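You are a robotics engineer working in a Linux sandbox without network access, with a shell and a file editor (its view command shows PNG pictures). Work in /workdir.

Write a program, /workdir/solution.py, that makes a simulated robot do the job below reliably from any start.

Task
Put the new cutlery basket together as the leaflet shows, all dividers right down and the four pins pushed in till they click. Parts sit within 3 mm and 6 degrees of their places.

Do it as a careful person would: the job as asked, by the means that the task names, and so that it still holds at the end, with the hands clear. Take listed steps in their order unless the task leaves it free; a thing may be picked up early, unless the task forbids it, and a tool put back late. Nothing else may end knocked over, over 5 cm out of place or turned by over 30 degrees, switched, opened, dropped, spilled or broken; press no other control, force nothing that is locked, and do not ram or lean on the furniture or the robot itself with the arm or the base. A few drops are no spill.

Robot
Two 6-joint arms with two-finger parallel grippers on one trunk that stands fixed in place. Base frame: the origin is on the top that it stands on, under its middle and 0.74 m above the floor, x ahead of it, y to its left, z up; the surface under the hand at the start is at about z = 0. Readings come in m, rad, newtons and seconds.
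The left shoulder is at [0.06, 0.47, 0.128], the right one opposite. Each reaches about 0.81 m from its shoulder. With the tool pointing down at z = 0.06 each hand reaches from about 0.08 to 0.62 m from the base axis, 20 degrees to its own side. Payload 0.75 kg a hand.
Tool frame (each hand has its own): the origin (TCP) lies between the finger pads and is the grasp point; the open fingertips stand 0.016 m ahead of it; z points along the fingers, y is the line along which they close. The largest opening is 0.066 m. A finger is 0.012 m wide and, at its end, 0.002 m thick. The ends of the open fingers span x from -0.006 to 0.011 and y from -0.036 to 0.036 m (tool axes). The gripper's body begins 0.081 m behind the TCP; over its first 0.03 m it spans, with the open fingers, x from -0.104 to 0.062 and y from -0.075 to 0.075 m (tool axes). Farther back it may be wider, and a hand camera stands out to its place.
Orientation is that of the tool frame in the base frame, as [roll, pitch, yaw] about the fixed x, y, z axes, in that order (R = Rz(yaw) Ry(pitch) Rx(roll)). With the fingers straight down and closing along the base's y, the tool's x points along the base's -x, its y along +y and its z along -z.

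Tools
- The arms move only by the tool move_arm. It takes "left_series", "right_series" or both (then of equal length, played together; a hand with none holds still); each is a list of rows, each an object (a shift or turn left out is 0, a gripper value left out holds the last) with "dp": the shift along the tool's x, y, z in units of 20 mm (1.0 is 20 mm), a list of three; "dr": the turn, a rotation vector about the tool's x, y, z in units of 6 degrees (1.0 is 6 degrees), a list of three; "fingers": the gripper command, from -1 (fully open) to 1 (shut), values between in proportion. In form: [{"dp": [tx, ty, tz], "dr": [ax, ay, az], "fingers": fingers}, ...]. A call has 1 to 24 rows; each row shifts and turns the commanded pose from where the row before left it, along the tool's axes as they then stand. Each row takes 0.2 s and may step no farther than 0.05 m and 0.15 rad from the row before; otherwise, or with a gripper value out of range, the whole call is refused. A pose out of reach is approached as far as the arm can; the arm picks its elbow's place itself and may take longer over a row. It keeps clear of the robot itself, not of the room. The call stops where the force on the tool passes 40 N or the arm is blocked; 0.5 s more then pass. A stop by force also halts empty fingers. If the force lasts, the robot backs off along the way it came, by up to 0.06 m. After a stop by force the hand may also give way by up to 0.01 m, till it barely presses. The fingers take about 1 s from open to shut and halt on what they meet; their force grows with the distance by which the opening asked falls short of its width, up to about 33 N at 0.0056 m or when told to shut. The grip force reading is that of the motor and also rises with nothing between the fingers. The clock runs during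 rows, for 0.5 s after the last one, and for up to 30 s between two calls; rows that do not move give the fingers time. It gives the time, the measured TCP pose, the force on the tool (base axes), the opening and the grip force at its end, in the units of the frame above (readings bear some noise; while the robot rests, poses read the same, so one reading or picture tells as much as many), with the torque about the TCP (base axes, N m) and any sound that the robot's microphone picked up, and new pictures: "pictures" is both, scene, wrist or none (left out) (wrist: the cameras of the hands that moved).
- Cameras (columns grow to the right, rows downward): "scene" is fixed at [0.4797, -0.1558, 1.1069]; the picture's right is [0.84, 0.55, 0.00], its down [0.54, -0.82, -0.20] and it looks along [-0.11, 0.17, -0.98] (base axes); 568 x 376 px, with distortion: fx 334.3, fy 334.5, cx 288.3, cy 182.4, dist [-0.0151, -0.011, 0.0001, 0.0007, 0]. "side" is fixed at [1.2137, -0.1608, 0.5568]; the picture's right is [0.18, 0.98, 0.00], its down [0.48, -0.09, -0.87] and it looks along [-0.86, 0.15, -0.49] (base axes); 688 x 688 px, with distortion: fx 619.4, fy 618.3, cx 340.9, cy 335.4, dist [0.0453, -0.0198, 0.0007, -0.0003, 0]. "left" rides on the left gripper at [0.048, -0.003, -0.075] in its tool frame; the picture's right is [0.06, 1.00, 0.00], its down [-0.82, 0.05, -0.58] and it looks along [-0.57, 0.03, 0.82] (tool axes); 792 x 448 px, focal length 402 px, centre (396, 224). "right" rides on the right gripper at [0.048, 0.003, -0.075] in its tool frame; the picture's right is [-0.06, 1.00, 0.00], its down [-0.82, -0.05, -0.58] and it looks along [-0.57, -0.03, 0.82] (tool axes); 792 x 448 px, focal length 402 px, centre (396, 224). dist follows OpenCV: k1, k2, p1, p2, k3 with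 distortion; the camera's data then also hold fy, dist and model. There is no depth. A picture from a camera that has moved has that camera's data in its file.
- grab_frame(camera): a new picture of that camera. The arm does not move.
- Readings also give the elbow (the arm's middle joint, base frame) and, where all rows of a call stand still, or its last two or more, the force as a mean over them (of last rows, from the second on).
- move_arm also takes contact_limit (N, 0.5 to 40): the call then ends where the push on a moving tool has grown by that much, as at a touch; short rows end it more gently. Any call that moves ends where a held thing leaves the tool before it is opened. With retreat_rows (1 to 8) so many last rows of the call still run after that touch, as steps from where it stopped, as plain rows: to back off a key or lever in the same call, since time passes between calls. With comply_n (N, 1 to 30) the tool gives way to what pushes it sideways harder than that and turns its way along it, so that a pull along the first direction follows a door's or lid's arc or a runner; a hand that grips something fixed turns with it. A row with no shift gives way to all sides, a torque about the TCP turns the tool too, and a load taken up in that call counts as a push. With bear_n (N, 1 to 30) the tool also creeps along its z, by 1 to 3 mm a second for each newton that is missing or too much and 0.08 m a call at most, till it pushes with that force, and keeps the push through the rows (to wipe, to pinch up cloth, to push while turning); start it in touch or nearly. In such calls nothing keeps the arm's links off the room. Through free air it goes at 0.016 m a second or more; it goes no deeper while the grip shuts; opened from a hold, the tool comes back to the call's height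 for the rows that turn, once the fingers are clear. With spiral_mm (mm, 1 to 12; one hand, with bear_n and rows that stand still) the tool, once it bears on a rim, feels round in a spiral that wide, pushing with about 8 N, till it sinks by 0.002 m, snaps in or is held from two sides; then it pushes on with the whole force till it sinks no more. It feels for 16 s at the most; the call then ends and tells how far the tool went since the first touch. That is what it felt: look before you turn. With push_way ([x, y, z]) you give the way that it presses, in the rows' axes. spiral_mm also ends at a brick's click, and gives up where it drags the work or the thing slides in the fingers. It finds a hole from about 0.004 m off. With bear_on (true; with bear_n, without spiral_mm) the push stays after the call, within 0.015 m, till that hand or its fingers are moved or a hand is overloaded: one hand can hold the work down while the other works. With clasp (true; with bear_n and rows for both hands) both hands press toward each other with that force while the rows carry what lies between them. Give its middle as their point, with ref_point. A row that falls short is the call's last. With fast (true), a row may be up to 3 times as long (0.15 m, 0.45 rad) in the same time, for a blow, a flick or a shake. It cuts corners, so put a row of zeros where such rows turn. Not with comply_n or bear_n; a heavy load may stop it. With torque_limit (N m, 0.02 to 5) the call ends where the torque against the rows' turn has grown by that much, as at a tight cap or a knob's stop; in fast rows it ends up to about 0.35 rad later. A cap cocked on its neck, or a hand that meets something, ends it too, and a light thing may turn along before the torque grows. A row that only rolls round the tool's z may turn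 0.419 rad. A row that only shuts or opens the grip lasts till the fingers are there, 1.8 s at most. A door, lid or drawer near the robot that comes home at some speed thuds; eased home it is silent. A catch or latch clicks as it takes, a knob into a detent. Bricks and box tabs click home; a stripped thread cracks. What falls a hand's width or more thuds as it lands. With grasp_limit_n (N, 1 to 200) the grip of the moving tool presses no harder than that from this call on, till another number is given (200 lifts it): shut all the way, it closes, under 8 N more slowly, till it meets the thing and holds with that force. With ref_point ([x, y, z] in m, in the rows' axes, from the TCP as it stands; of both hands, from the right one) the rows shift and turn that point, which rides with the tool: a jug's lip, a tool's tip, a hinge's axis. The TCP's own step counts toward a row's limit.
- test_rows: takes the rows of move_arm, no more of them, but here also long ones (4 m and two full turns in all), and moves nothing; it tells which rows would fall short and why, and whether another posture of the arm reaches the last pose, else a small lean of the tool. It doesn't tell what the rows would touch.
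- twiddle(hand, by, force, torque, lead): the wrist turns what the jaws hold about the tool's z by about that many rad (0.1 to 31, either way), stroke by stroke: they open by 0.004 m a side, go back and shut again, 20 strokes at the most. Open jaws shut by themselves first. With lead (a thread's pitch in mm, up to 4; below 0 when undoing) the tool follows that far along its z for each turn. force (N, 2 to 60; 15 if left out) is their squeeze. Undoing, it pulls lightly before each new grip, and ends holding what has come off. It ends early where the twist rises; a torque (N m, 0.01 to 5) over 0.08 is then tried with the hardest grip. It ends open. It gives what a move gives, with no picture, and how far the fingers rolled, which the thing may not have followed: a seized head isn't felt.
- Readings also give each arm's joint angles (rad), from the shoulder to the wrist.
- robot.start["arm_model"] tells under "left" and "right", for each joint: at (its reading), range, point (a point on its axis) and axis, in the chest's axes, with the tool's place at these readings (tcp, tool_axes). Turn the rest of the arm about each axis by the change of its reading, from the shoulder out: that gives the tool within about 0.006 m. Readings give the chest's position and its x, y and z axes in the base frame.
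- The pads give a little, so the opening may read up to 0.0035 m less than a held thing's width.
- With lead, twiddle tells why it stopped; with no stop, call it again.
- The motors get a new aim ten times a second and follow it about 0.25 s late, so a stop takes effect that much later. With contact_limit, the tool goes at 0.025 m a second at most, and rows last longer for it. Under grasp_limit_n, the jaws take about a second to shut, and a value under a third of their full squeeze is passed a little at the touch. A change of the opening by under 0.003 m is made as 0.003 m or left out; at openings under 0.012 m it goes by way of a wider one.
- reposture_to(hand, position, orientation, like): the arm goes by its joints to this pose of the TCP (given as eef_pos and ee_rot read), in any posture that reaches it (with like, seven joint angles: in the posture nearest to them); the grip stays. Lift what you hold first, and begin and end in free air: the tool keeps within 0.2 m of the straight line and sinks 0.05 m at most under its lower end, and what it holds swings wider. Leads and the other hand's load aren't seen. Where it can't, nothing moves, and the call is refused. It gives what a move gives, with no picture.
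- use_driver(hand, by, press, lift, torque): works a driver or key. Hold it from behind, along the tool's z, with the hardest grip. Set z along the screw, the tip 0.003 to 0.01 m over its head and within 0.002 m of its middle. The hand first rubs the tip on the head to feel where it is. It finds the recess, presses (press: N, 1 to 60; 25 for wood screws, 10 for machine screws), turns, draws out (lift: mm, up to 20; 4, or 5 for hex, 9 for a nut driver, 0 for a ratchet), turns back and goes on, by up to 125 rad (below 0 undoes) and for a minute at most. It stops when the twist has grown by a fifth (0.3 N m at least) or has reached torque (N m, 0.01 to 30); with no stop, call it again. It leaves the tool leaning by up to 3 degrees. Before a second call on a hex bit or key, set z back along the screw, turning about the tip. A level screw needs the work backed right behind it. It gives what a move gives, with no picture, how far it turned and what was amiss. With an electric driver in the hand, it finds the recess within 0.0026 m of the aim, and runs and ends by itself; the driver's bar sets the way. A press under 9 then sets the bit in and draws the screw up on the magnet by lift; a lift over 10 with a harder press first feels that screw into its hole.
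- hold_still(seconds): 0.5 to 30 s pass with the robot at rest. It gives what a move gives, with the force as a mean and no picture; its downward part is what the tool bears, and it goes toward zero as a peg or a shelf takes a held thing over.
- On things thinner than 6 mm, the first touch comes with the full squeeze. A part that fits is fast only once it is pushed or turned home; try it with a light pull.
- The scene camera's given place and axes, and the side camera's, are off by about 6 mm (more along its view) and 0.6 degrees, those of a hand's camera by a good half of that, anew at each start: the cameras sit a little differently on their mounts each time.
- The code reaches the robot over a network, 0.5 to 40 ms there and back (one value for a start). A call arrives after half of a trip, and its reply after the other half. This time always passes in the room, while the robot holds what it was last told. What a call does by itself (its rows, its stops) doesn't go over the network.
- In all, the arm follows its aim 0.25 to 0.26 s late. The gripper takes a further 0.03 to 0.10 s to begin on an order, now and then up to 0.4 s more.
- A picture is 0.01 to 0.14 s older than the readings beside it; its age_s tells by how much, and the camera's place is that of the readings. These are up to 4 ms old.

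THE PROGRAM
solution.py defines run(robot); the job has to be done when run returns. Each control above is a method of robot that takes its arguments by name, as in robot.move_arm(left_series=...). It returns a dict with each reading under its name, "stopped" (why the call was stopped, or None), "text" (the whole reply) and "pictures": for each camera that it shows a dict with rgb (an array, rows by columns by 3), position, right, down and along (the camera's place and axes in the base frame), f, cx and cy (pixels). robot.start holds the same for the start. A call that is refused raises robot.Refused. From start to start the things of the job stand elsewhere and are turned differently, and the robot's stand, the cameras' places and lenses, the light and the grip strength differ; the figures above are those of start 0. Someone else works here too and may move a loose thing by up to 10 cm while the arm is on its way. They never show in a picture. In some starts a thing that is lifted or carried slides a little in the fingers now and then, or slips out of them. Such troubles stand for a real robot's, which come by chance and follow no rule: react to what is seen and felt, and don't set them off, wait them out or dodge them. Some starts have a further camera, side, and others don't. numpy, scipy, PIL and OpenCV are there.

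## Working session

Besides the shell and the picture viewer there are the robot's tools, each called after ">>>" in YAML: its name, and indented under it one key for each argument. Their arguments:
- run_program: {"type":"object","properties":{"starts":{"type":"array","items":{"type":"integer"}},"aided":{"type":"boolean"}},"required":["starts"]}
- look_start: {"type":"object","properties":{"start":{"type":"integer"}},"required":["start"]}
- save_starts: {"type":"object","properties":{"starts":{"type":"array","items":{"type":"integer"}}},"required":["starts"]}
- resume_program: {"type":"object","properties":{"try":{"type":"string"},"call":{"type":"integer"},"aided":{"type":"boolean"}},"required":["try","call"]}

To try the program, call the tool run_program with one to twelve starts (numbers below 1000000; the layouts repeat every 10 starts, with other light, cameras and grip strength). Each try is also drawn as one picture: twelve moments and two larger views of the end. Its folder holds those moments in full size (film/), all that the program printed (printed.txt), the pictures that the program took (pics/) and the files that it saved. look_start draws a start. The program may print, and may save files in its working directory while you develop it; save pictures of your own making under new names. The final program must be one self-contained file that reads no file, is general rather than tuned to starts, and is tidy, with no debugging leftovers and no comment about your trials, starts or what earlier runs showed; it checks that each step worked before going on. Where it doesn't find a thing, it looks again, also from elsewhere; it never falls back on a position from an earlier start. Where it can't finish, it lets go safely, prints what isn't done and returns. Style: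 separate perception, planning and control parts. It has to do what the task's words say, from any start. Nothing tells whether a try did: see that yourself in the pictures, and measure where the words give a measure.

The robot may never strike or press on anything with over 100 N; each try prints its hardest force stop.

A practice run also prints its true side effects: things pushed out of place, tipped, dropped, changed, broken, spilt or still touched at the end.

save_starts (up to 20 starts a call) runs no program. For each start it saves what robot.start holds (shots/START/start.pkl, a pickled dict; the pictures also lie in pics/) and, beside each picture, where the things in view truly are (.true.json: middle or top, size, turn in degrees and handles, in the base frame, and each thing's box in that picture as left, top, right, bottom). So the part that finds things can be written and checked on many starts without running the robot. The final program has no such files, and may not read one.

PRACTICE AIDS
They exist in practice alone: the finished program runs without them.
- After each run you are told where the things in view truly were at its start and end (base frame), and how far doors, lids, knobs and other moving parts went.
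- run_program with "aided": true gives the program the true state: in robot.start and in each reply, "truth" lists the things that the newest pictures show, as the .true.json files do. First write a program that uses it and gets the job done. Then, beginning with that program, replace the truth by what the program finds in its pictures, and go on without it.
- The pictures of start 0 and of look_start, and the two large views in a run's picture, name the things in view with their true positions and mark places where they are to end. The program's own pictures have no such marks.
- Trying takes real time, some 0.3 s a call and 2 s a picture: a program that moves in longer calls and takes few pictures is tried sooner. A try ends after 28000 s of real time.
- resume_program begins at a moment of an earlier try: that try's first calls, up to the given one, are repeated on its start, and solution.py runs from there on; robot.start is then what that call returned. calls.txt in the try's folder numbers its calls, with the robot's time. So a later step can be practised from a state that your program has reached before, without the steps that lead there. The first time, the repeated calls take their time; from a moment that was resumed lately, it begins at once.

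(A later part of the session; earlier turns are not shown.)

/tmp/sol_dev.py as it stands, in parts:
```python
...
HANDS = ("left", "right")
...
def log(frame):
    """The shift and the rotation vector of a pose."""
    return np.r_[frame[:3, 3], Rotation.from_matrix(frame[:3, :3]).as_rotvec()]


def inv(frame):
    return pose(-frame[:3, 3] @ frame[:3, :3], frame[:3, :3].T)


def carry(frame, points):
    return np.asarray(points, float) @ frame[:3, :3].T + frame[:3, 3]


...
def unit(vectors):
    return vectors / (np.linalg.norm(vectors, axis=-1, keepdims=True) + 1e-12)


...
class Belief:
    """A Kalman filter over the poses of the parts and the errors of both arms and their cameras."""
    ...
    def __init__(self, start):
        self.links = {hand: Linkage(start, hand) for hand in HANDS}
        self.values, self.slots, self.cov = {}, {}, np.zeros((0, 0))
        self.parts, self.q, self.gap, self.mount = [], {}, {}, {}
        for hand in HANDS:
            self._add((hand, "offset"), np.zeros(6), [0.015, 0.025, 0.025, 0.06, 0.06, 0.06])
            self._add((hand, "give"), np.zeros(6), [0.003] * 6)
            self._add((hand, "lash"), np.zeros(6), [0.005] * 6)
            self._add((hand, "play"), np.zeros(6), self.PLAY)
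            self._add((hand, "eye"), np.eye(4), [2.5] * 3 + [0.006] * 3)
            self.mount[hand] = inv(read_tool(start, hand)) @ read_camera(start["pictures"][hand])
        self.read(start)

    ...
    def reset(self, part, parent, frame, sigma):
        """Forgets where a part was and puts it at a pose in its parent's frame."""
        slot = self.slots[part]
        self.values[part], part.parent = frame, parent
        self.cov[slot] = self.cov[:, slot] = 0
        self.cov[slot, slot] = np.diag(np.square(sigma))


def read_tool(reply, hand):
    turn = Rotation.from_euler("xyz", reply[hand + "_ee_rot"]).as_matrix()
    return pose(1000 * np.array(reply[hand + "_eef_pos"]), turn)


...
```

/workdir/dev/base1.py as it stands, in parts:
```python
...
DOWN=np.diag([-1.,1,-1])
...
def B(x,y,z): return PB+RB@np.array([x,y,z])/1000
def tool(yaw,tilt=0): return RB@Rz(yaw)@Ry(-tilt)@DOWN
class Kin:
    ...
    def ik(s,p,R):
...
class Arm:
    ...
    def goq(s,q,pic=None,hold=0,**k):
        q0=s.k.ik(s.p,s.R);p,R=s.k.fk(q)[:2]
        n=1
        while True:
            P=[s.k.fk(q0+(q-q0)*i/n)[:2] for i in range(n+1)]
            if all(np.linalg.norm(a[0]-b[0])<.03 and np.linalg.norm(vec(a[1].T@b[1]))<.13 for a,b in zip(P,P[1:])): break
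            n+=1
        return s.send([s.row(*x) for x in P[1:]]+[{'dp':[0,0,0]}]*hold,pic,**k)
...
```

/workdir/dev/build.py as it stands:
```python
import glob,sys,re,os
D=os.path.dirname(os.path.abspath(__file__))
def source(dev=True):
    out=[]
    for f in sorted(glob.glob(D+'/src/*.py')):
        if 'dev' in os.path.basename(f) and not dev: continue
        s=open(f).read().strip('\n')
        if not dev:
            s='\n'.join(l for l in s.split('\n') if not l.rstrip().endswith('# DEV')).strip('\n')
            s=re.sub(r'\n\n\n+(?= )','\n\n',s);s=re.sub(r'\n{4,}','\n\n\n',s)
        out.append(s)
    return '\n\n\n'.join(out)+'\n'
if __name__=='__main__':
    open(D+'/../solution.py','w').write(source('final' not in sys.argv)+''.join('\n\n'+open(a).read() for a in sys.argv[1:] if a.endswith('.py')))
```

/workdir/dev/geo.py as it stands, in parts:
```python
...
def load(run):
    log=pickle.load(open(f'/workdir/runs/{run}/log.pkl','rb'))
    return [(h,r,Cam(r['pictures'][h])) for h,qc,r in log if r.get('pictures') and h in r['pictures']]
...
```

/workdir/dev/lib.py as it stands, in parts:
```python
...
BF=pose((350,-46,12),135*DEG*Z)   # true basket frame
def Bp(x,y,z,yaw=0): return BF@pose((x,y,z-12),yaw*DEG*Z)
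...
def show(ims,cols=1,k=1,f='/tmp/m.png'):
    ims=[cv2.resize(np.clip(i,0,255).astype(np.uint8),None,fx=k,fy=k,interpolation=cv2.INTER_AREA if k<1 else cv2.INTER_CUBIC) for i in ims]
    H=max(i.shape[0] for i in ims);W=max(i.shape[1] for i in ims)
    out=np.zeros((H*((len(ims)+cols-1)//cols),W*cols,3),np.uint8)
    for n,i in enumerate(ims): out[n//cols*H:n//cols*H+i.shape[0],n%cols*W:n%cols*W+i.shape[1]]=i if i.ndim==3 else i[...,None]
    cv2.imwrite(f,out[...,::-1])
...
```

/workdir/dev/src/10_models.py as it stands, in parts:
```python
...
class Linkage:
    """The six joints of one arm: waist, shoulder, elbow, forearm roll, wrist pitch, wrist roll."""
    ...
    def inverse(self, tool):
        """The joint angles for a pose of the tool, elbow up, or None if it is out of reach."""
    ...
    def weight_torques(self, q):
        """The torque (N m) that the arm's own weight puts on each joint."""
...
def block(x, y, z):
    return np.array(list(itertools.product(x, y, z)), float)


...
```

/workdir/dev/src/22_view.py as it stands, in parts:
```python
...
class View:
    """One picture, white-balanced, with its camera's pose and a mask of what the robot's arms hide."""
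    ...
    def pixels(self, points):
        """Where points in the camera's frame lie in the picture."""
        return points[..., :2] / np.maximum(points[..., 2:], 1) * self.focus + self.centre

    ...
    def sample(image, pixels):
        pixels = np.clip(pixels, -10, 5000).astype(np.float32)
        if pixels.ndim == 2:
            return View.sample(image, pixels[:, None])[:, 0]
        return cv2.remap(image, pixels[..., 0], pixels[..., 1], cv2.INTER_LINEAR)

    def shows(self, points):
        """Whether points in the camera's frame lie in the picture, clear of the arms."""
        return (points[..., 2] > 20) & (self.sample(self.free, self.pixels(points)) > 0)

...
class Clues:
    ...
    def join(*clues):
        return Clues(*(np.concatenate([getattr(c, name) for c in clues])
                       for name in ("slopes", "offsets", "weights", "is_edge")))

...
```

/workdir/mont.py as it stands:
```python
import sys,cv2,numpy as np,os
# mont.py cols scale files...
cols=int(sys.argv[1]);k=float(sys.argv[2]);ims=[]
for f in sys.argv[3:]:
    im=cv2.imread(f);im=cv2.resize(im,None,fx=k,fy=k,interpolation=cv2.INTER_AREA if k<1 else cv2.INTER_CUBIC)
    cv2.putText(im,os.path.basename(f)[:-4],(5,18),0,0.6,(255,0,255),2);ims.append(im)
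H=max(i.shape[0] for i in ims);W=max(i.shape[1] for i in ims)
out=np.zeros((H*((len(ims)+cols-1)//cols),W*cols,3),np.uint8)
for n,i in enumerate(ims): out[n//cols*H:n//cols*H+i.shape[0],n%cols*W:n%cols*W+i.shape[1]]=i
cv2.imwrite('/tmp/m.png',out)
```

View /tmp/m.png

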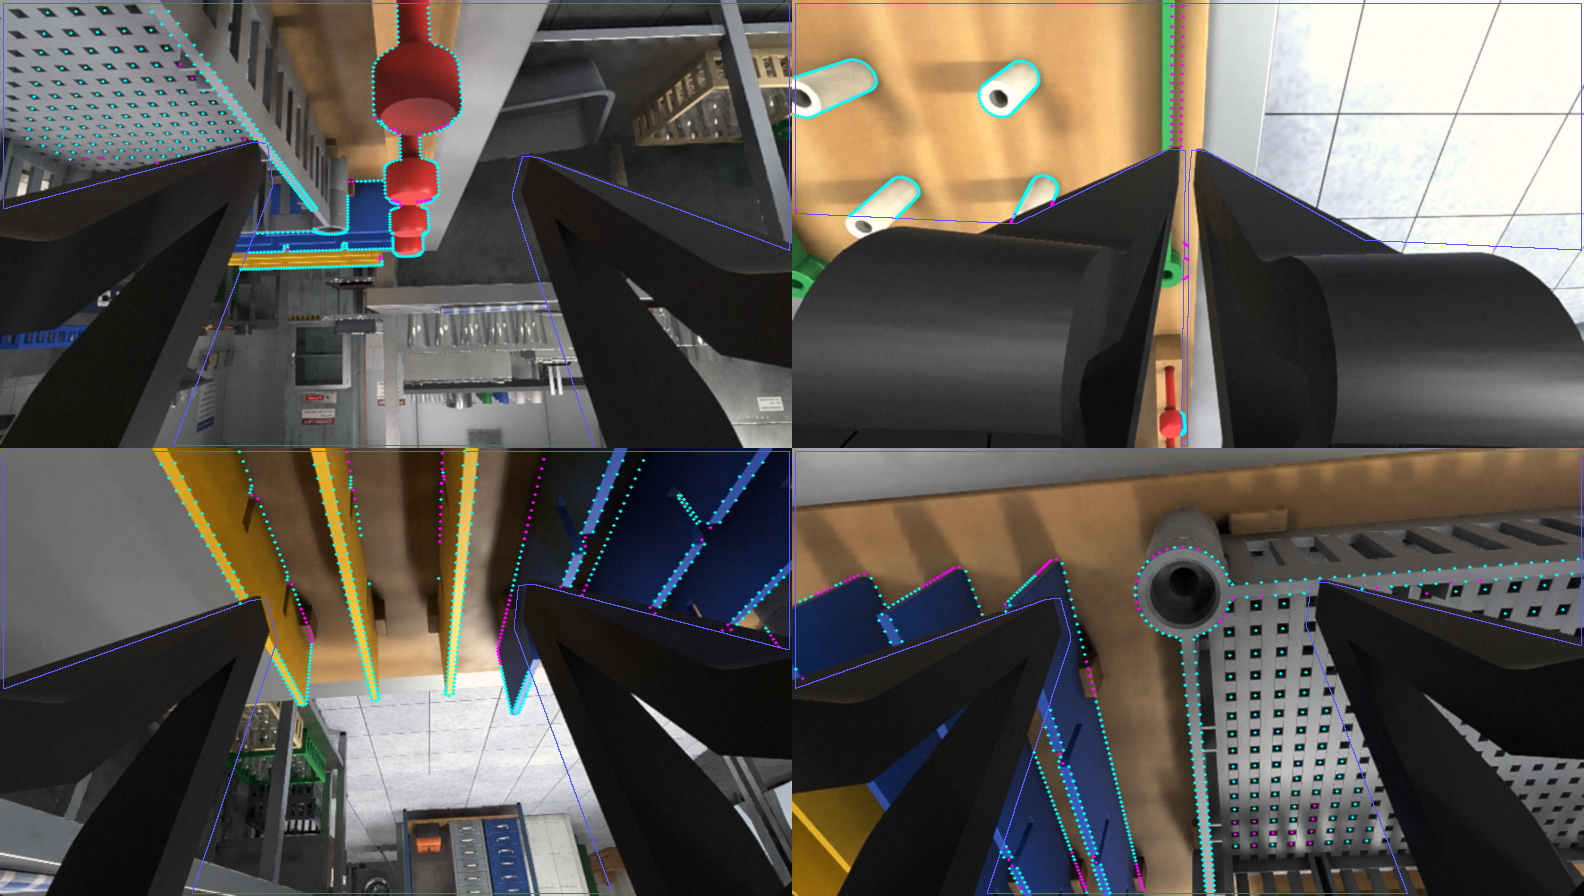

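```bash
cd /workdir/dev; cat >> lib.py <<'E'
def section(v,o,a,b,ra,rb,k=8,step=5,gain=1.):
    # picture of plane o + s*a + t*b (B coords), with grid
    S,T=np.meshgrid(np.arange(ra[0],ra[1],1/k),np.arange(rb[1],rb[0],-1/k))
    P=np.array(o,float)-[0,0,12]+S[...,None]*np.array(a)+T[...,None]*np.array(b)
    im=(v.sample(v.rgb,v.pixels(carry(inv(v.frame)@BF,P)))*gain).clip(0,255).astype(np.uint8).copy()
    for s in np.arange(np.ceil(ra[0]/step)*step,ra[1],step):
        u=int(round((s-ra[0])*k));im[::5,min(u,im.shape[1]-1)]=(255,0,255)
        if s%(2*step)==0: cv2.putText(im,'%g'%s,(u+2,10),0,.4,(255,255,255),1)
    for t in np.arange(np.ceil(rb[0]/step)*step,rb[1],step):
        w=min(int(round((rb[1]-t)*k)),im.shape[0]-1);im[w,::5]=(255,0,255)
        if t%(2*step)==0: cv2.putText(im,'%g'%t,(0,w-2),0,.4,(255,255,255),1)
    return im
def bestviews(V,pt,nrm,n=2):
    c=Bp(*pt)[:3,3];w=BF[:3,:3]@np.array(nrm,float);R=[]
    for i,v in enumerate(V):
        d=v.frame[:3,3]-c
        if v.shows(carry(inv(v.frame),c+block((-6,6),(-6,6),(-6,6)))).all(): R.append((-(unit(d)@w)/np.linalg.norm(d),i))
    return [i for s,i in sorted(R)[:n]]
E
python3 - <<'E'
from lib import *
V=pickle.load(open('/tmp/V.pkl','rb'));ims=[]
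for i in bestviews(V,(-188,100,17),(1,0,0),2): ims.append(section(V[i],(-188,0,0),Y,Z,(75,115),(5,45),10,gain=1.5));print(i)
for i in bestviews(V,(-188,-158,17),(1,0,0),1): ims.append(section(V[i],(-188,0,0),Y,Z,(-175,-135),(5,45),10,gain=1.5));print(i)
for i in bestviews(V,(-314,70,17),(1,0,0),1): ims.append(section(V[i],(-314,0,0),Y,Z,(45,85),(5,45),10,gain=1.5));print(i)
for i in bestviews(V[:20],(193,-165,32),(0,0,1),2): ims.append(section(V[i],(0,0,32),X,Y,(175,225),(-185,-135),8));print(i)
for i in bestviews(V[:20],(196,-100,22),(1,0,0),1): ims.append(section(V[i],(196,0,0),Y,Z,(-150,-100),(0,50),8));print(i)
for i in bestviews(V[:20],(190,-100,22),(-1,0,0),1): ims.append(section(V[i],(190,0,0),Y,Z,(-150,-100),(0,50),8));print(i)
for i in bestviews(V[:20],(260,-165,32),(0,0,1),2): ims.append(section(V[i],(0,0,32),X,Y,(235,285),(-185,-135),8));print(i)
for i in bestviews(V[:20],(193,0,32),(0,0,1),2): ims.append(section(V[i],(0,0,32),X,Y,(175,225),(-25,25),8));print(i)
show(ims,4)
E
```

```text
42
40
11
33
15
16
17
8
14
13
4
12
```

View /tmp/m.png

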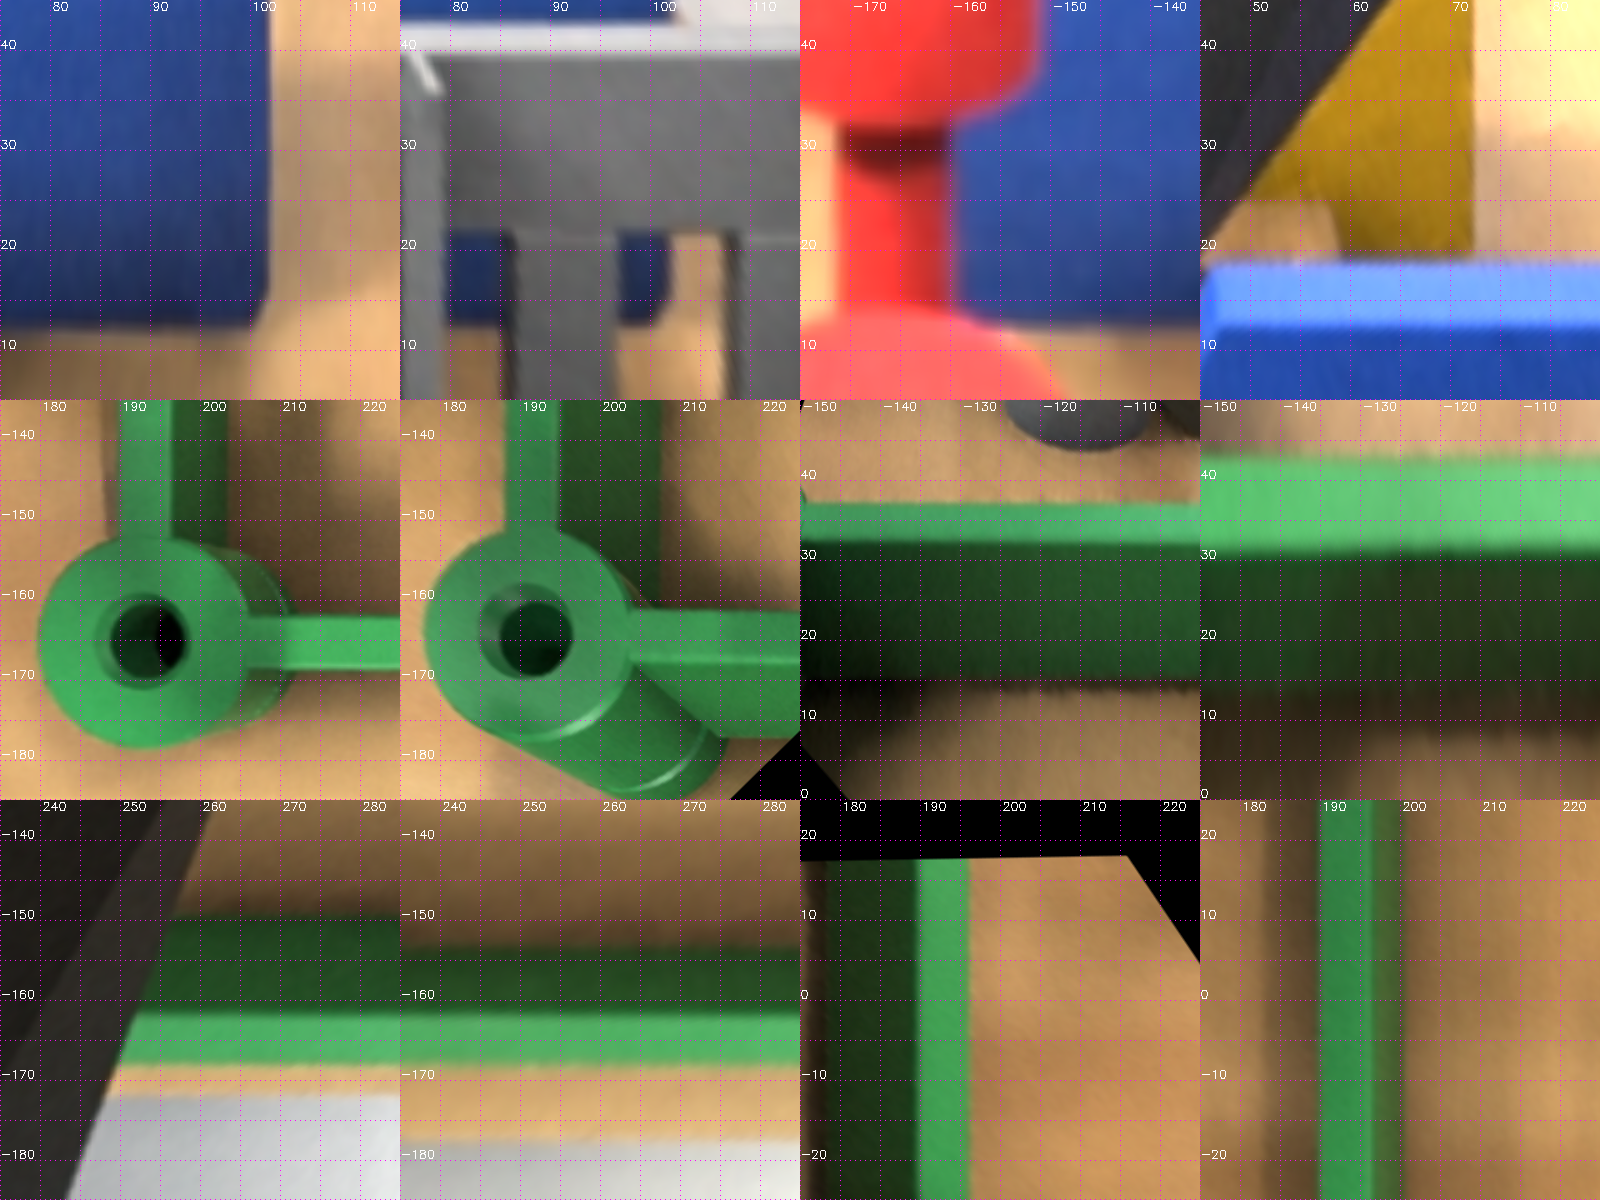

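```bash
cd /workdir/dev; python3 - <<'E'
from lib import *
ims=[]
for n in [0,1,2,3,4,6,7,8,9,10,13,14,15,16,18]:
    s=pickle.load(open(f'../shots/{n}/start.pkl','rb'));v=View(s['pictures']['scene'])
    a=section(v,(0,0,0),X,Y,(-330,250),(100,240),.65,50);b=section(v,(0,0,265),X,Y,(-330,250),(220,400),.65,50)
    im=np.vstack([b,a*0+0,a][::2]);cv2.putText(im,str(n),(330,30),0,.7,(255,255,0),2);ims.append(im)
show(ims,4)
E
grep -i leaflet ../runs/00*/printed.txt | head -3
```

```text
(no output)
```

View /tmp/m.png

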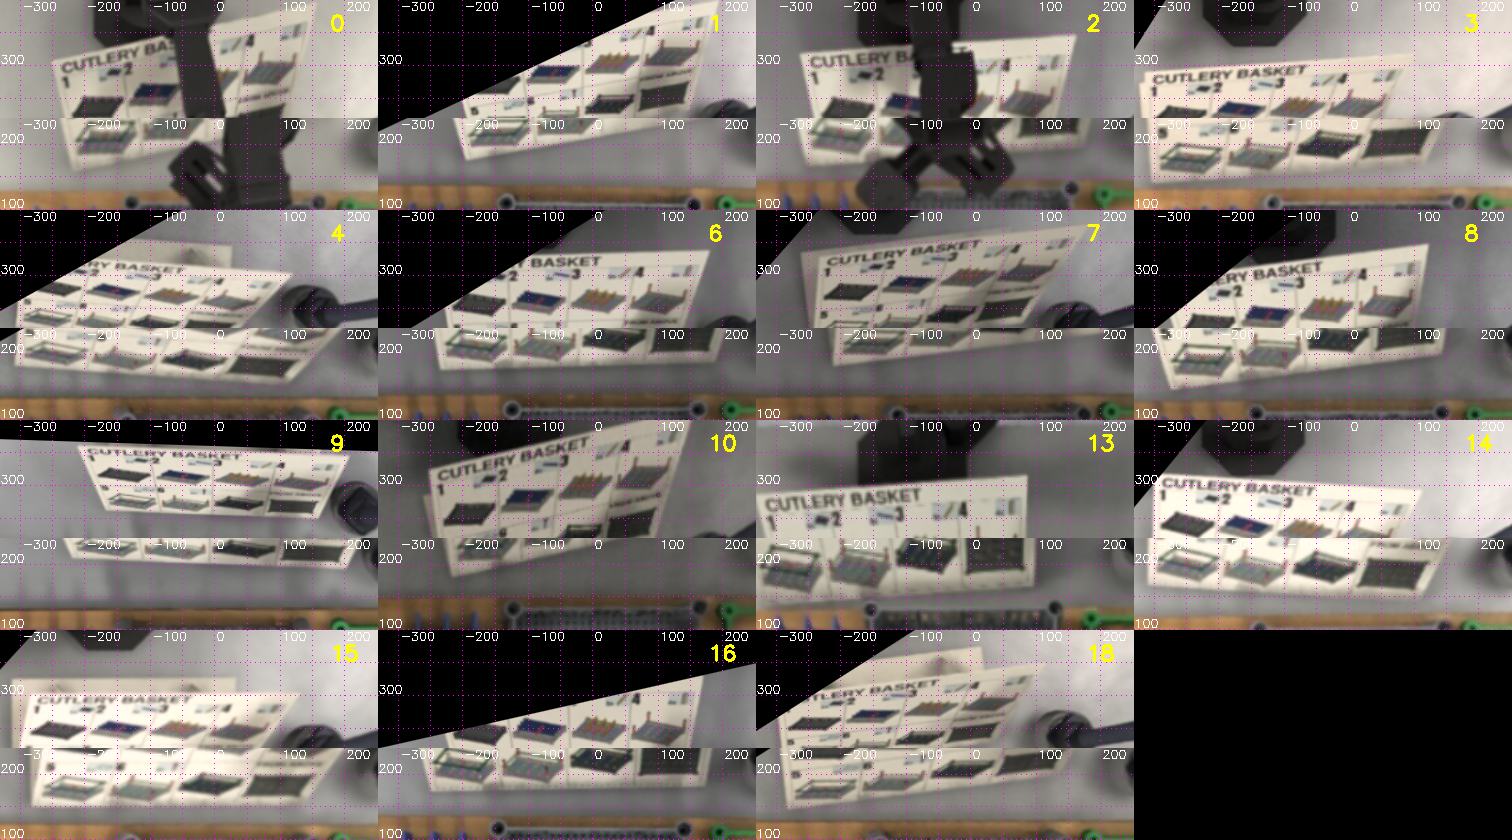

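```bash
cd /workdir/dev; python3 - <<'E'
from lib import *
L=pickle.load(open('/workdir/runs/003_start1/log.pkl','rb'))
print([(round(np.degrees(r['right_joint angles'][0])-45),r['right_joint angles'][1],round((qc[1]-r['right_joint angles'][1])*1000)) for h,qc,r in L if h=='right' and r.get('pictures')])
E
cat ../runs/003_start1/printed.txt | tail -5 | cut -c1-600; ls ../runs/003_start1/film ../runs/002_start1/pics | head -30; python3 ../mont.py 2 1 ../shots/9/pics/000_side.png ../shots/1/pics/000_side.png ../shots/7/pics/000_side.png 2>&1 | tail -1; ls ../shots/*/pics/000_side.png
```

```text
[(-33, -0.199, -14), (-19, 0.36, -5), (-16, 0.543, -6), (-19, 0.714, -8), (-11, 0.517, -34), (-29, 0.515, -1), (-24, 0.349, -28), (-14, 0.286, -24), (12, 0.333, -11), (11, 0.574, -4), (11, 0.599, -12), (11, 0.606, -19), (-4, 0.243, -25), (-5, 0.236, -29), (-4, 0.567, -6), (12, 0.382, -37), (12, 0.38, -35), (12, 0.38, -35), (12, 0.379, -34), (12, 0.379, -34), (12, 0.379, -34)]
right t 129.8 qc [ 0.9709  0.5868  1.101  -0.      1.4538  1.7563] qc-q [ -3.2 -19.4  -8.7  20.9   2.5   4.5] F [0.3, 0.5, 0.6]
right t 133.0 qc [ 0.6986  0.2176  1.6869  0.      1.2371 -0.0868] qc-q [-10.1 -24.   -2.1  22.8  -0.4 -22.4] F [7.3, 8.0, 0.9]
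right t 136.1 qc [ 0.6986  0.2073  1.6665 -0.      1.2678  1.484 ] qc-q [ -6.1 -27.1 -13.4  20.5   2.5  -2.2] F [-0.5, 0.1, -4.8]
right t 139.4 qc [ 0.7157  0.5605  1.1689  0.0448  0.8902 -0.0886] qc-q [  2.8  -5.9 -21.6  27.7  -0.3 -11.2] F [-10.3, -9.0, -1.7]
right t 141.5 qc [0.9952 0.3451 1.3606 0.     1.4359 0.2099] qc-q [  0.7 -36.9   7.2  17.2   0.6   1.6] F [8.0, 10.3, 0.9]
../runs/002_start1/pics:
000_left.json
000_left.png
000_right.json
000_right.png
000_scene.json
000_scene.png
000_side.json
000_side.png
017_left.json
017_left.png
018_left.json
018_left.png
019_left.json
019_left.png
021_left.json
021_left.png
023_left.json
023_left.png
025_left.json
025_left.png
026_left.json
026_left.png
027_left.json
027_left.png
027_scene.json
027_scene.png
030_right.json
030_right.png
032_right.json
../shots/0/pics/000_side.png
../shots/1/pics/000_side.png
../shots/10/pics/000_side.png
../shots/13/pics/000_side.png
../shots/14/pics/000_side.png
../shots/15/pics/000_side.png
../shots/16/pics/000_side.png
../shots/18/pics/000_side.png
../shots/2/pics/000_side.png
../shots/3/pics/000_side.png
../shots/4/pics/000_side.png
../shots/6/pics/000_side.png
../shots/7/pics/000_side.png
../shots/8/pics/000_side.png
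../shots/9/pics/000_side.png
```

```bash
cd /workdir; df -h /workdir | tail -1; head -12 runs/003_start1/calls.txt | cut -c1-200
cat > dev/e4.py <<'E'
def run(robot):
    rng=np.random.default_rng(0);A={h:Arm(robot,h) for h in('left','right')};log=[]
    for h,a in A.items():
        a.p=a.p+[0,0,.03];a.R=DOWN.copy();robot.reposture_to(hand=h,position=a.p.tolist(),orientation=Rot.from_matrix(a.R).as_euler('xyz').tolist())
    R=A['right'];L=A['left']
    L.goq(L.k.ik(B(250,-60,230),tool(160)))
    R.goq(R.k.ik(R.p*[1,1,0]+[0,0,.36],R.R));R.goq(R.k.ik(B(-95,130,360),tool(-90,10)));R.goq(R.k.ik(B(-60,60,200),tool(-90,0)))
    def test(a,n):
        q=a.k.ik(a.p,a.R);q0=q.copy()
        for i in range(n):
            d=rng.choice([0,1,1],6)*rng.choice([1.5,3,5,8,14],6)*1e-3
            if i%4==0: s=np.where(np.abs(q-q0)>.012,-np.sign(q-q0),rng.choice([-1,1],6))
            q=q+d*s;r=a.goq(q)
    test(R,60)
    L.goq(L.k.ik(B(130,-100,170),tool(170,10)));test(L,60)
    L.goq(L.k.ik(B(300,-60,200),tool(160)))
    L.goq(L.k.ik(B(-120,90,210),tool(160,64)));test(L,50)
    L.goq(L.k.ik(B(300,-60,230),tool(160)))
    for y in (20,0,-15,-30,-42,-52,-60):
        r=R.goq(R.k.ik(B(-60,y,135),tool(-90,0)),hold=2);R.show(r);print(r['right_joint angles'][1]);robot.grab_frame(camera='side')
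    robot.grab_frame(camera='scene')
    pickle.dump([(h,q,{k:v for k,v in r.items() if k!='pictures'}) for a in A.values() for h,q,r in a.log],open('log.pkl','wb'))
E
cat dev/base1.py dev/e4.py > solution.py
```

```text
/dev/vda        252G  2.0G   80G   3% /
1 2.2 s move_arm
2 3.7 s move_arm
3 4.9 s move_arm
4 8.0 s move_arm
5 13.4 s move_arm
6 14.1 s move_arm
7 19.5 s move_arm
8 22.1 s move_arm
9 27.0 s move_arm
10 29.4 s move_arm
11 32.8 s move_arm
12 37.1 s move_arm
```

>>> run_program:
  starts: [9]

```text
start 9: the program ran to its end; ended at 156 s after 195 calls; force stops 0; side effects: none; picture: runs/005_start9/film.png
truly, at the start (base frame, m): long divider middle [0.506, -0.159, 0.037], turned -135.0 degrees; long divider middle [0.535, -0.189, 0.037], turned -135.0 degrees; long divider middle [0.565, -0.219, 0.037], turned -135.0 degrees; short divider middle [0.595, -0.248, 0.037], turned -135.0 degrees; short divider middle [0.624, -0.278, 0.037], turned -135.0 degrees; short divider middle [0.654, -0.308, 0.037], turned -135.0 degrees; basket rim middle [0.161, 0.186, 0.022], turned -135.0 degrees; corner post middle [0.373, 0.192, 0.037], turned 165.0 degrees; corner post middle [0.154, 0.126, 0.037], turned 135.0 degrees; corner post middle [0.167, 0.246, 0.037], turned 135.0 degrees; corner post middle [0.1, 0.179, 0.037], turned 135.0 degrees; locking pin middle [0.53, 0.007, 0.056], turned 135.0 degrees; locking pin middle [0.488, 0.049, 0.056], turned 135.0 degrees; locking pin middle [0.445, 0.092, 0.056], turned 135.0 degrees; locking pin middle [0.403, 0.134, 0.056], turned 135.0 degrees; basket bottom middle [0.35, -0.046, 0.042], turned 135.0 degrees
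truly, at the end (base frame, m): long divider middle [0.506, -0.159, 0.037], turned -135.0 degrees; long divider middle [0.535, -0.189, 0.037], turned -135.0 degrees; long divider middle [0.565, -0.219, 0.037], turned -135.0 degrees; short divider middle [0.595, -0.248, 0.037], turned -135.0 degrees; short divider middle [0.624, -0.278, 0.037], turned -135.0 degrees; short divider middle [0.654, -0.308, 0.037], turned -135.0 degrees; basket rim middle [0.161, 0.186, 0.022], turned -135.0 degrees; corner post middle [0.373, 0.192, 0.037], turned 166.0 degrees; corner post middle [0.154, 0.126, 0.037], turned 135.0 degrees; corner post middle [0.167, 0.246, 0.037], turned 135.0 degrees; corner post middle [0.1, 0.179, 0.037], turned 135.0 degrees; locking pin middle [0.53, 0.007, 0.056], turned 135.0 degrees; locking pin middle [0.488, 0.05, 0.056], turned 135.0 degrees; locking pin middle [0.446, 0.092, 0.056], turned 135.0 degrees; locking pin middle [0.403, 0.134, 0.056], turned 135.0 degrees; basket bottom middle [0.35, -0.046, 0.042], turned 135.0 degrees
: row 13 (row 13: the arm would meet the other arm; short by 0.022 m and 0.07 rad)']
!! None ['left hand out of reach, approached as far as the arm can: row 1 (row 1: the arm would meet the other arm; short by 0.01 m and 0.035 rad)']
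!! None ['left hand out of reach, approached as far as the arm can: row 1 (row 1: the arm would meet the other arm; short by 0.004 m and 0.017 rad)']
!! None ['left hand out of reach, approached as far as the arm can: row 1 (row 1: the arm would meet the other arm; short by 0.004 m and 0.0 rad)']
!! None ['left hand out of reach, approached as far as the arm can: row 1 (row 1: the arm would meet the other arm; short by 0.005 m and 0.0 rad)']
!! None ['left hand out of reach, approached as far as the arm can: row 1 (row 1: the arm would meet the other arm; short by 0.011 m and 0.017 rad)']
!! None ['left hand out of reach, approached as far as the arm can: row 1 (row 1: the arm would meet the other arm; short by 0.004 m and 0.017 rad)']
!! None ['left hand out of reach, approached as far as the arm can: row 1 (row 1: the arm would meet the other arm; short by 0.004 m and 0.017 rad)']
!! None ['left hand out of reach, approached as far as the arm can: row 16 (row 16: joint 5 at its end (1 is at the shoulder); short by 0.015 m and 0.035 rad)']
right t 149.6 qc [ 0.8569  0.4662  1.2194 -0.      1.4559  0.0716] qc-q [ -4.7 -11.6  -9.6  -0.3  -8.9   8.6] F [-6.8, -7.6, -1.7]
0.478
right t 150.8 qc [ 0.8541  0.5457  1.0874 -0.      1.5084  0.0687] qc-q [ -4.9  -5.2 -20.5   0.    1.6   4.3] F [-9.6, -10.6, -2.7]
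0.552
right t 152.0 qc [0.8521 0.6117 0.9744 0.     1.5555 0.0667] qc-q [ -4.   -7.  -26.1  -0.1   7.    3.2] F [-11.2, -12.2, -3.6]
0.62
right t 153.2 qc [ 0.8503  0.6866  0.8424 -0.      1.6127  0.0649] qc-q [ -2.  -10.6 -19.7  -0.1   4.2   1.2] F [-12.1, -12.5, -4.2]
0.696
right t 154.3 qc [0.8489 0.7577 0.7136 0.     1.6704 0.0635] qc-q [ -2.9  -9.2 -15.5   0.2   3.5  -0.6] F [-15.4, -16.9, -4.1]
0.768
!! stopped in row 3 (right hand): the arm was blocked (upper arm on something outside); the commanded pose is now the measured one []
right t 155.4 qc [0.8477 0.8324 0.5746 0.     1.7347 0.0623] qc-q [ -2.2  34.5 -32.1   4.6  11.3  -5.3] F [3.2, 2.4, 3.2]
0.799
!! stopped in row 2 (right hand): the arm was blocked (upper arm on something outside); the commanded pose is now the measured one []
right t 156.3 qc [0.8468 0.9206 0.4056 0.     1.8154 0.0614] qc-q [  -2.8  102.8 -171.4    2.    73.4   -6.2] F [1.2, 0.6, -0.4]
0.82
```

```bash
cd /workdir; ls runs/005_start9/pics | tail -20 | tr '\n' ' '; grep -n '!!' runs/005_start9/printed.txt | head -4 | cut -c1-260; grep -c '!!' runs/005_start9/printed.txt; f=$(ls runs/005_start9/pics/*side.png | tail -1); g=$(ls runs/005_start9/pics/*scene.png | tail -1); python3 mont.py 2 1.2 $f $g
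```

```text
000_scene.json 000_scene.png 000_side.json 000_side.png 207_side.json 207_side.png 209_side.json 209_side.png 211_side.json 211_side.png 213_side.json 213_side.png 215_side.json 215_side.png 217_side.json 217_side.png 220_side.json 220_side.png 221_scene.json 221_scene.png 1:!! None ['left hand out of reach, approached as far as the arm can: row 13 (row 13: the arm would meet the other arm; short by 0.022 m and 0.07 rad)']
2:!! None ['left hand out of reach, approached as far as the arm can: row 1 (row 1: the arm would meet the other arm; short by 0.01 m and 0.035 rad)']
3:!! None ['left hand out of reach, approached as far as the arm can: row 1 (row 1: the arm would meet the other arm; short by 0.004 m and 0.017 rad)']
4:!! None ['left hand out of reach, approached as far as the arm can: row 1 (row 1: the arm would meet the other arm; short by 0.004 m and 0.0 rad)']
11
```

View /tmp/m.png

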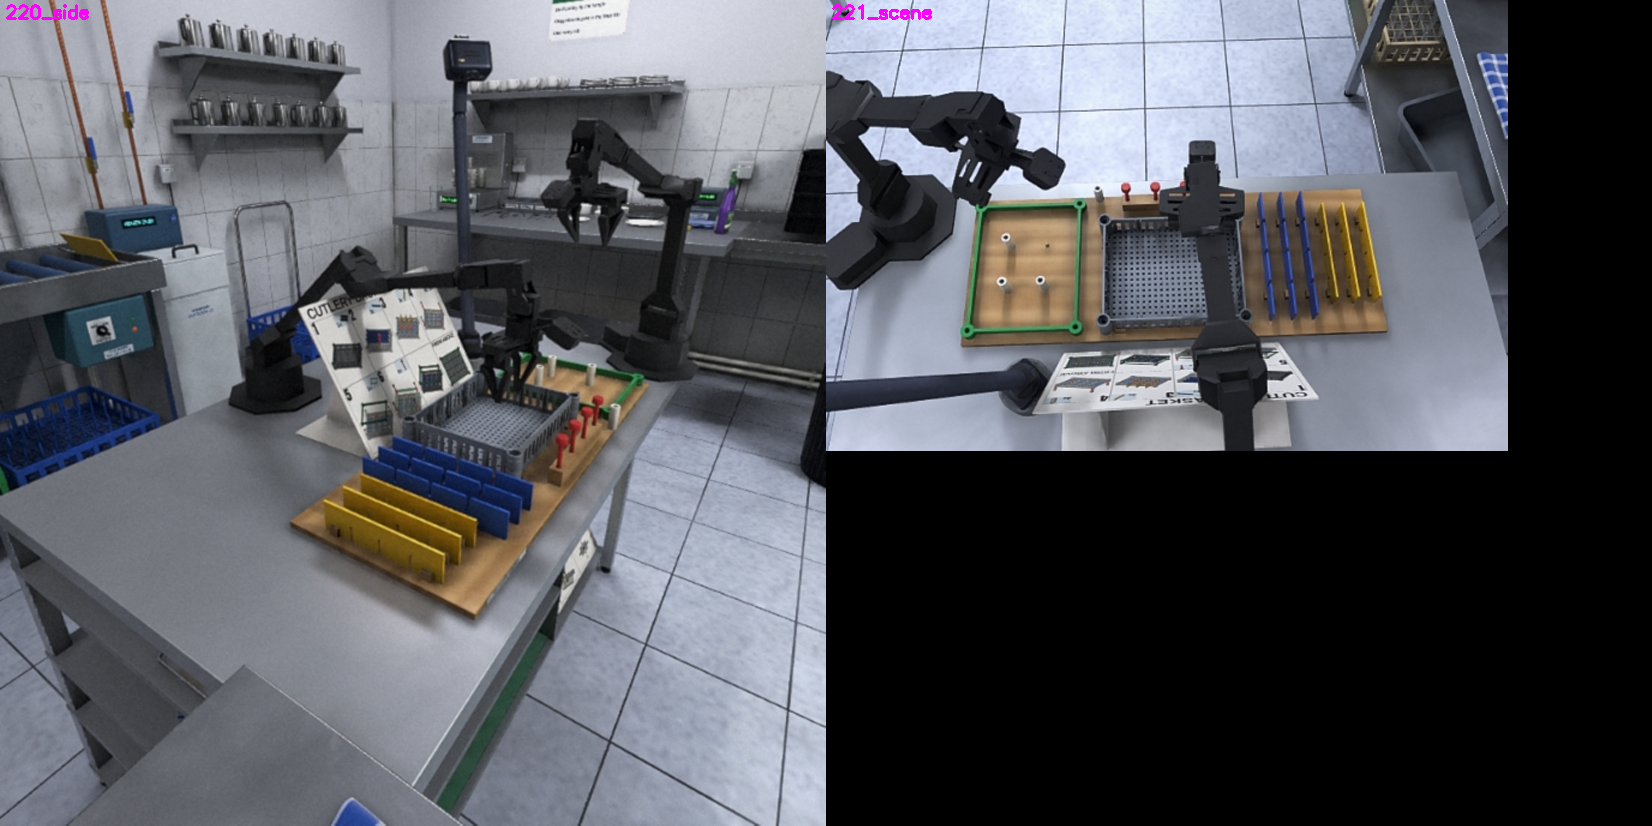

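```bash
cd /workdir/dev
python3 - <<'E'
from lib import *
L=pickle.load(open('/workdir/runs/005_start9/log.pkl','rb'));st=pickle.load(open('/workdir/shots/9/start.pkl','rb'));b=Belief(st)
for h in HANDS:
    D=[(q,b.links[h].inverse(read_tool(r,h)),np.array(r[h+'_joint angles'])[Linkage.JOINTS],'reach' in r['text']) for hh,q,r in L if hh==h]
    print(h,len(D),[i for i,d in enumerate(D) if d[3]])
    if h=='right':
        qc=np.array([d[0] for d in D])[2:63];q=np.array([d[1] for d in D])[2:63];qj=np.array([d[2] for d in D])[2:63]
        print(b.links[h].weight_torques(q[0]))
        for j in range(6):
            print(j,' '.join('%d/%.0f'%(round((a-qc[0,j])*1e3),(c-qc[0,j])*1e3) for a,c in zip(qc[:36,j],q[:36,j])))
        print((qj-q)[:12]*1e3)
    else:
        qc=np.array([d[0] for d in D]);q=np.array([d[1] for d in D])
        for a,e in ((15,50),(66,100)):
          print(b.links[h].weight_torques(q[a]))
          for j in range(6):
            print(j,' '.join('%d/%.0f'%(round((x-qc[a,j])*1e3),(c-qc[a,j])*1e3) for x,c in zip(qc[a:e,j],q[a:e,j])))
E
```

```text
left 115 [63, 64, 66, 68, 69, 73, 74, 75, 114]
[ 0.    6.06  3.69  0.01  0.09 -0.  ]
0 0/0 0/-0 1/0 1/0 1/1 15/9 21/14 20/16 23/16 28/25 42/38 38/38 34/38 34/37 20/28 21/25 20/26 34/33 42/39 39/39 39/39 39/39 25/33 20/27 15/23 10/16 -4/2 1/1 4/2 9/3 9/5 11/5 11/6 11/6 19/13
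1 0/14 1/13 9/14 4/16 4/17 -3/16 -3/16 -8/16 -12/14 -12/14 -13/13 -13/14 -21/10 -21/8 -21/7 -24/6 -26/1 -26/1 -27/1 -19/2 -19/2 -11/1 -3/5 -3/8 -3/7 0/10 14/26 14/25 14/27 14/27 9/27 7/26 -7/25 -8/21 -22/2
2 0/2 3/7 4/9 5/9 2/8 -2/8 -3/8 -3/7 -11/8 -11/7 -25/-6 -25/-10 -33/-17 -41/-21 -49/-31 -48/-33 -33/-29 -32/-24 -30/-25 -16/-15 -2/-2 6/9 11/9 -3/10 -4/11 -5/10 -19/-7 -19/-4 -33/-23 -47/-33 -61/-45 -53/-45 -39/-41 -25/-26 -11/-6
3 0/-1 5/6 10/7 10/7 10/7 -4/-1 -4/-2 -4/-5 -1/-3 4/-1 4/1 -1/-2 -9/-6 -14/-8 -14/-13 0/-0 8/4 13/7 21/22 21/23 24/22 26/22 33/29 20/20 19/18 19/19 18/17 26/24 26/22 26/27 40/35 26/29 18/24 10/16 10/14
4 0/-4 0/-4 14/11 9/12 6/8 6/7 6/7 -8/-1 -10/-8 -10/-9 -24/-21 -24/-21 -15/-17 -1/-5 0/2 5/3 5/3 10/3 13/10 13/11 13/9 13/10 13/13 8/11 5/10 -3/0 -3/2 -17/-17 -17/-9 -17/-14 -17/-12 -17/-12 -12/-10 2/2 16/13
5 0/-1 0/-0 14/13 9/15 6/14 3/9 -5/-2 -4/-2 4/-3 5/3 4/4 5/3 -3/2 -5/-5 -10/-4 -7/-7 -5/-6 2/2 2/4 10/11 10/11 10/11 12/10 10/12 2/13 -1/5 -2/0 -2/-1 -7/1 -10/-6 -12/-7 -10/-9 4/-6 4/-6 9/2
[ 0.    7.74  4.13 -0.01  0.46  0.  ]
0 0/-2 2/-2 -6/-2 -6/-2 -6/-2 -9/-1 -11/-1 -25/-1 -25/-1 -25/-1 -11/3 -11/5 3/19 8/28 10/30 11/30 25/47 25/50 20/50 6/35 6/33 3/34 -11/21 -11/21 -16/18 -24/16 -24/13 -21/12 -7/13 7/33 9/34 14/35 14/36 14/39
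1 0/-333 -2/-333 -7/-333 -20/-333 -22/-333 -30/-332 -22/-332 -22/-332 -14/-332 -11/-332 -11/-333 -8/-333 -5/-332 0/-331 -1/-332 -4/-332 -6/-331 -7/-333 -15/-333 -17/-333 -22/-333 -22/-333 -19/-334 -16/-334 -16/-335 -16/-335 -11/-336 -11/-337 -11/-338 3/-336 3/-337 3/-336 3/-336 8/-338
2 0/423 0/422 0/423 5/415 8/414 16/412 2/412 -1/412 -9/412 -23/412 -23/411 -18/410 -4/426 4/451 9/457 12/458 15/457 15/458 18/457 18/454 19/450 19/442 17/442 15/443 15/443 15/444 18/454 18/455 18/457 18/483 19/485 19/485 27/487 35/514
3 0/-11 0/-11 0/-7 -2/-8 -2/-8 -2/-13 -7/-13 -21/-13 -35/-13 -49/-13 -35/-5 -27/5 -27/13 -27/12 -27/12 -34/12 -38/9 -39/5 -38/5 -23/12 -22/19 -14/14 -22/9 -30/6 -33/2 -36/-5 -36/-2 -36/1 -22/7 -17/13 -17/14 -17/21 -17/20 -17/11
4 0/358 0/358 8/358 8/370 8/371 13/376 18/377 18/377 32/377 37/377 32/379 27/372 26/366 23/356 23/351 23/350 37/366 51/391 50/393 48/394 45/393 31/389 30/381 36/381 37/390 39/385 34/374 30/372 26/368 26/350 26/353 18/340 10/334 10/326
5 0/12 0/12 3/9 11/10 14/10 14/11 0/11 -5/12 -10/12 -15/12 -15/25 -7/28 1/41 6/52 14/56 19/56 19/60 33/77 25/77 20/77 12/63 9/64 23/65 23/67 28/63 30/62 22/60 22/55 22/67 22/80 14/79 12/67 4/69 4/70
right 70 []
[ 0.    6.62  3.67  0.   -0.01 -0.  ]
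0 0/-2 1/-2 4/3 6/3 6/4 20/20 25/21 28/27 28/28 14/20 0/5 -5/2 -5/-0 -4/-0 -2/-0 1/-0 6/1 1/1 1/1 1/1 -7/0 -15/-9 -20/-16 -20/-16 -25/-18 -25/-19 -22/-20 -14/-18 -14/-16 -6/-7 2/-3 3/1 3/1 5/5 8/6 8/5
1 0/15 1/14 16/25 15/30 16/29 7/30 4/29 -9/26 -10/22 -17/8 -19/8 -19/8 -33/3 -28/-1 -14/-1 -14/-1 -9/-0 -9/-1 -9/-1 5/9 5/14 19/24 33/40 33/41 34/41 32/44 17/43 3/34 0/29 5/28 7/28 8/26 8/26 0/25 -8/24 -9/20
2 0/-21 1/-9 1/-2 2/-3 1/-1 10/2 18/12 20/17 29/25 20/30 13/24 8/23 6/15 3/18 2/16 -1/16 -1/15 -15/3 -18/2 -21/-0 -23/-9 -15/-8 -15/-6 -15/-7 -10/-5 -24/-8 -27/-15 -41/-20 -41/-26 -38/-28 -35/-27 -30/-21 -27/-21 -27/-16 -24/-16 -23/-17
3 0/-1 0/-1 2/-1 6/5 9/10 13/13 18/18 20/19 34/29 35/32 35/33 21/22 15/18 8/7 -6/-3 -12/-5 -16/-15 -9/-11 -4/-6 -3/-5 2/0 4/4 10/9 13/9 13/9 10/9 10/8 7/5 -8/-7 -7/-5 -15/-8 -21/-19 -22/-19 -8/-16 -5/-5 0/-4
4 0/15 0/5 8/9 8/14 13/15 -1/11 -1/5 -9/-4 -11/-5 -2/-7 -1/5 0/1 15/18 15/14 0/2 -3/-3 -4/-2 -4/-1 10/8 10/8 15/18 14/11 0/-3 0/-3 -1/-6 4/1 4/11 9/10 14/14 9/18 4/3 -1/-1 -4/-2 -6/-8 -7/-3 -9/-5
5 0/-5 0/-5 0/-2 1/-2 15/6 14/15 11/16 3/13 1/12 0/6 -3/2 -8/-1 -16/-12 -8/-8 -8/-10 -5/-9 -5/-8 -4/-6 -4/-4 -3/-4 -1/-5 -6/-4 -6/-4 -5/-4 -11/-4 -25/-14 -25/-20 -26/-23 -26/-23 -12/-16 -12/-15 -4/-11 -4/-11 -2/-3 -3/-1 -1/-2
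[[-1.74  0.6  -0.14  0.93 -1.15 -1.12]
 [-1.63  2.86 -2.69  0.86  3.16 -1.02]
 [-0.6   0.15 -0.39  1.15 -0.53 -0.94]
 [-0.62 -0.3  -0.24  0.22 -0.81 -1.08]
 [-1.15  0.8   0.03 -0.24  0.28 -1.75]
 [-0.21 -0.76  2.04 -0.63 -1.89  0.2 ]
 [ 0.31  0.48 -0.63 -0.95  1.05 -1.28]
 [-0.27  1.83 -0.84 -0.15  1.    0.26]
 [-1.01  0.61  0.2   0.58  0.06 -0.52]
 [-0.64  1.76 -2.82 -1.26  2.07 -0.14]
 [-1.28  0.9  -1.21  0.31  0.2  -1.18]
 [ 1.01  1.07 -2.12  0.94  1.05 -1.62]]
```

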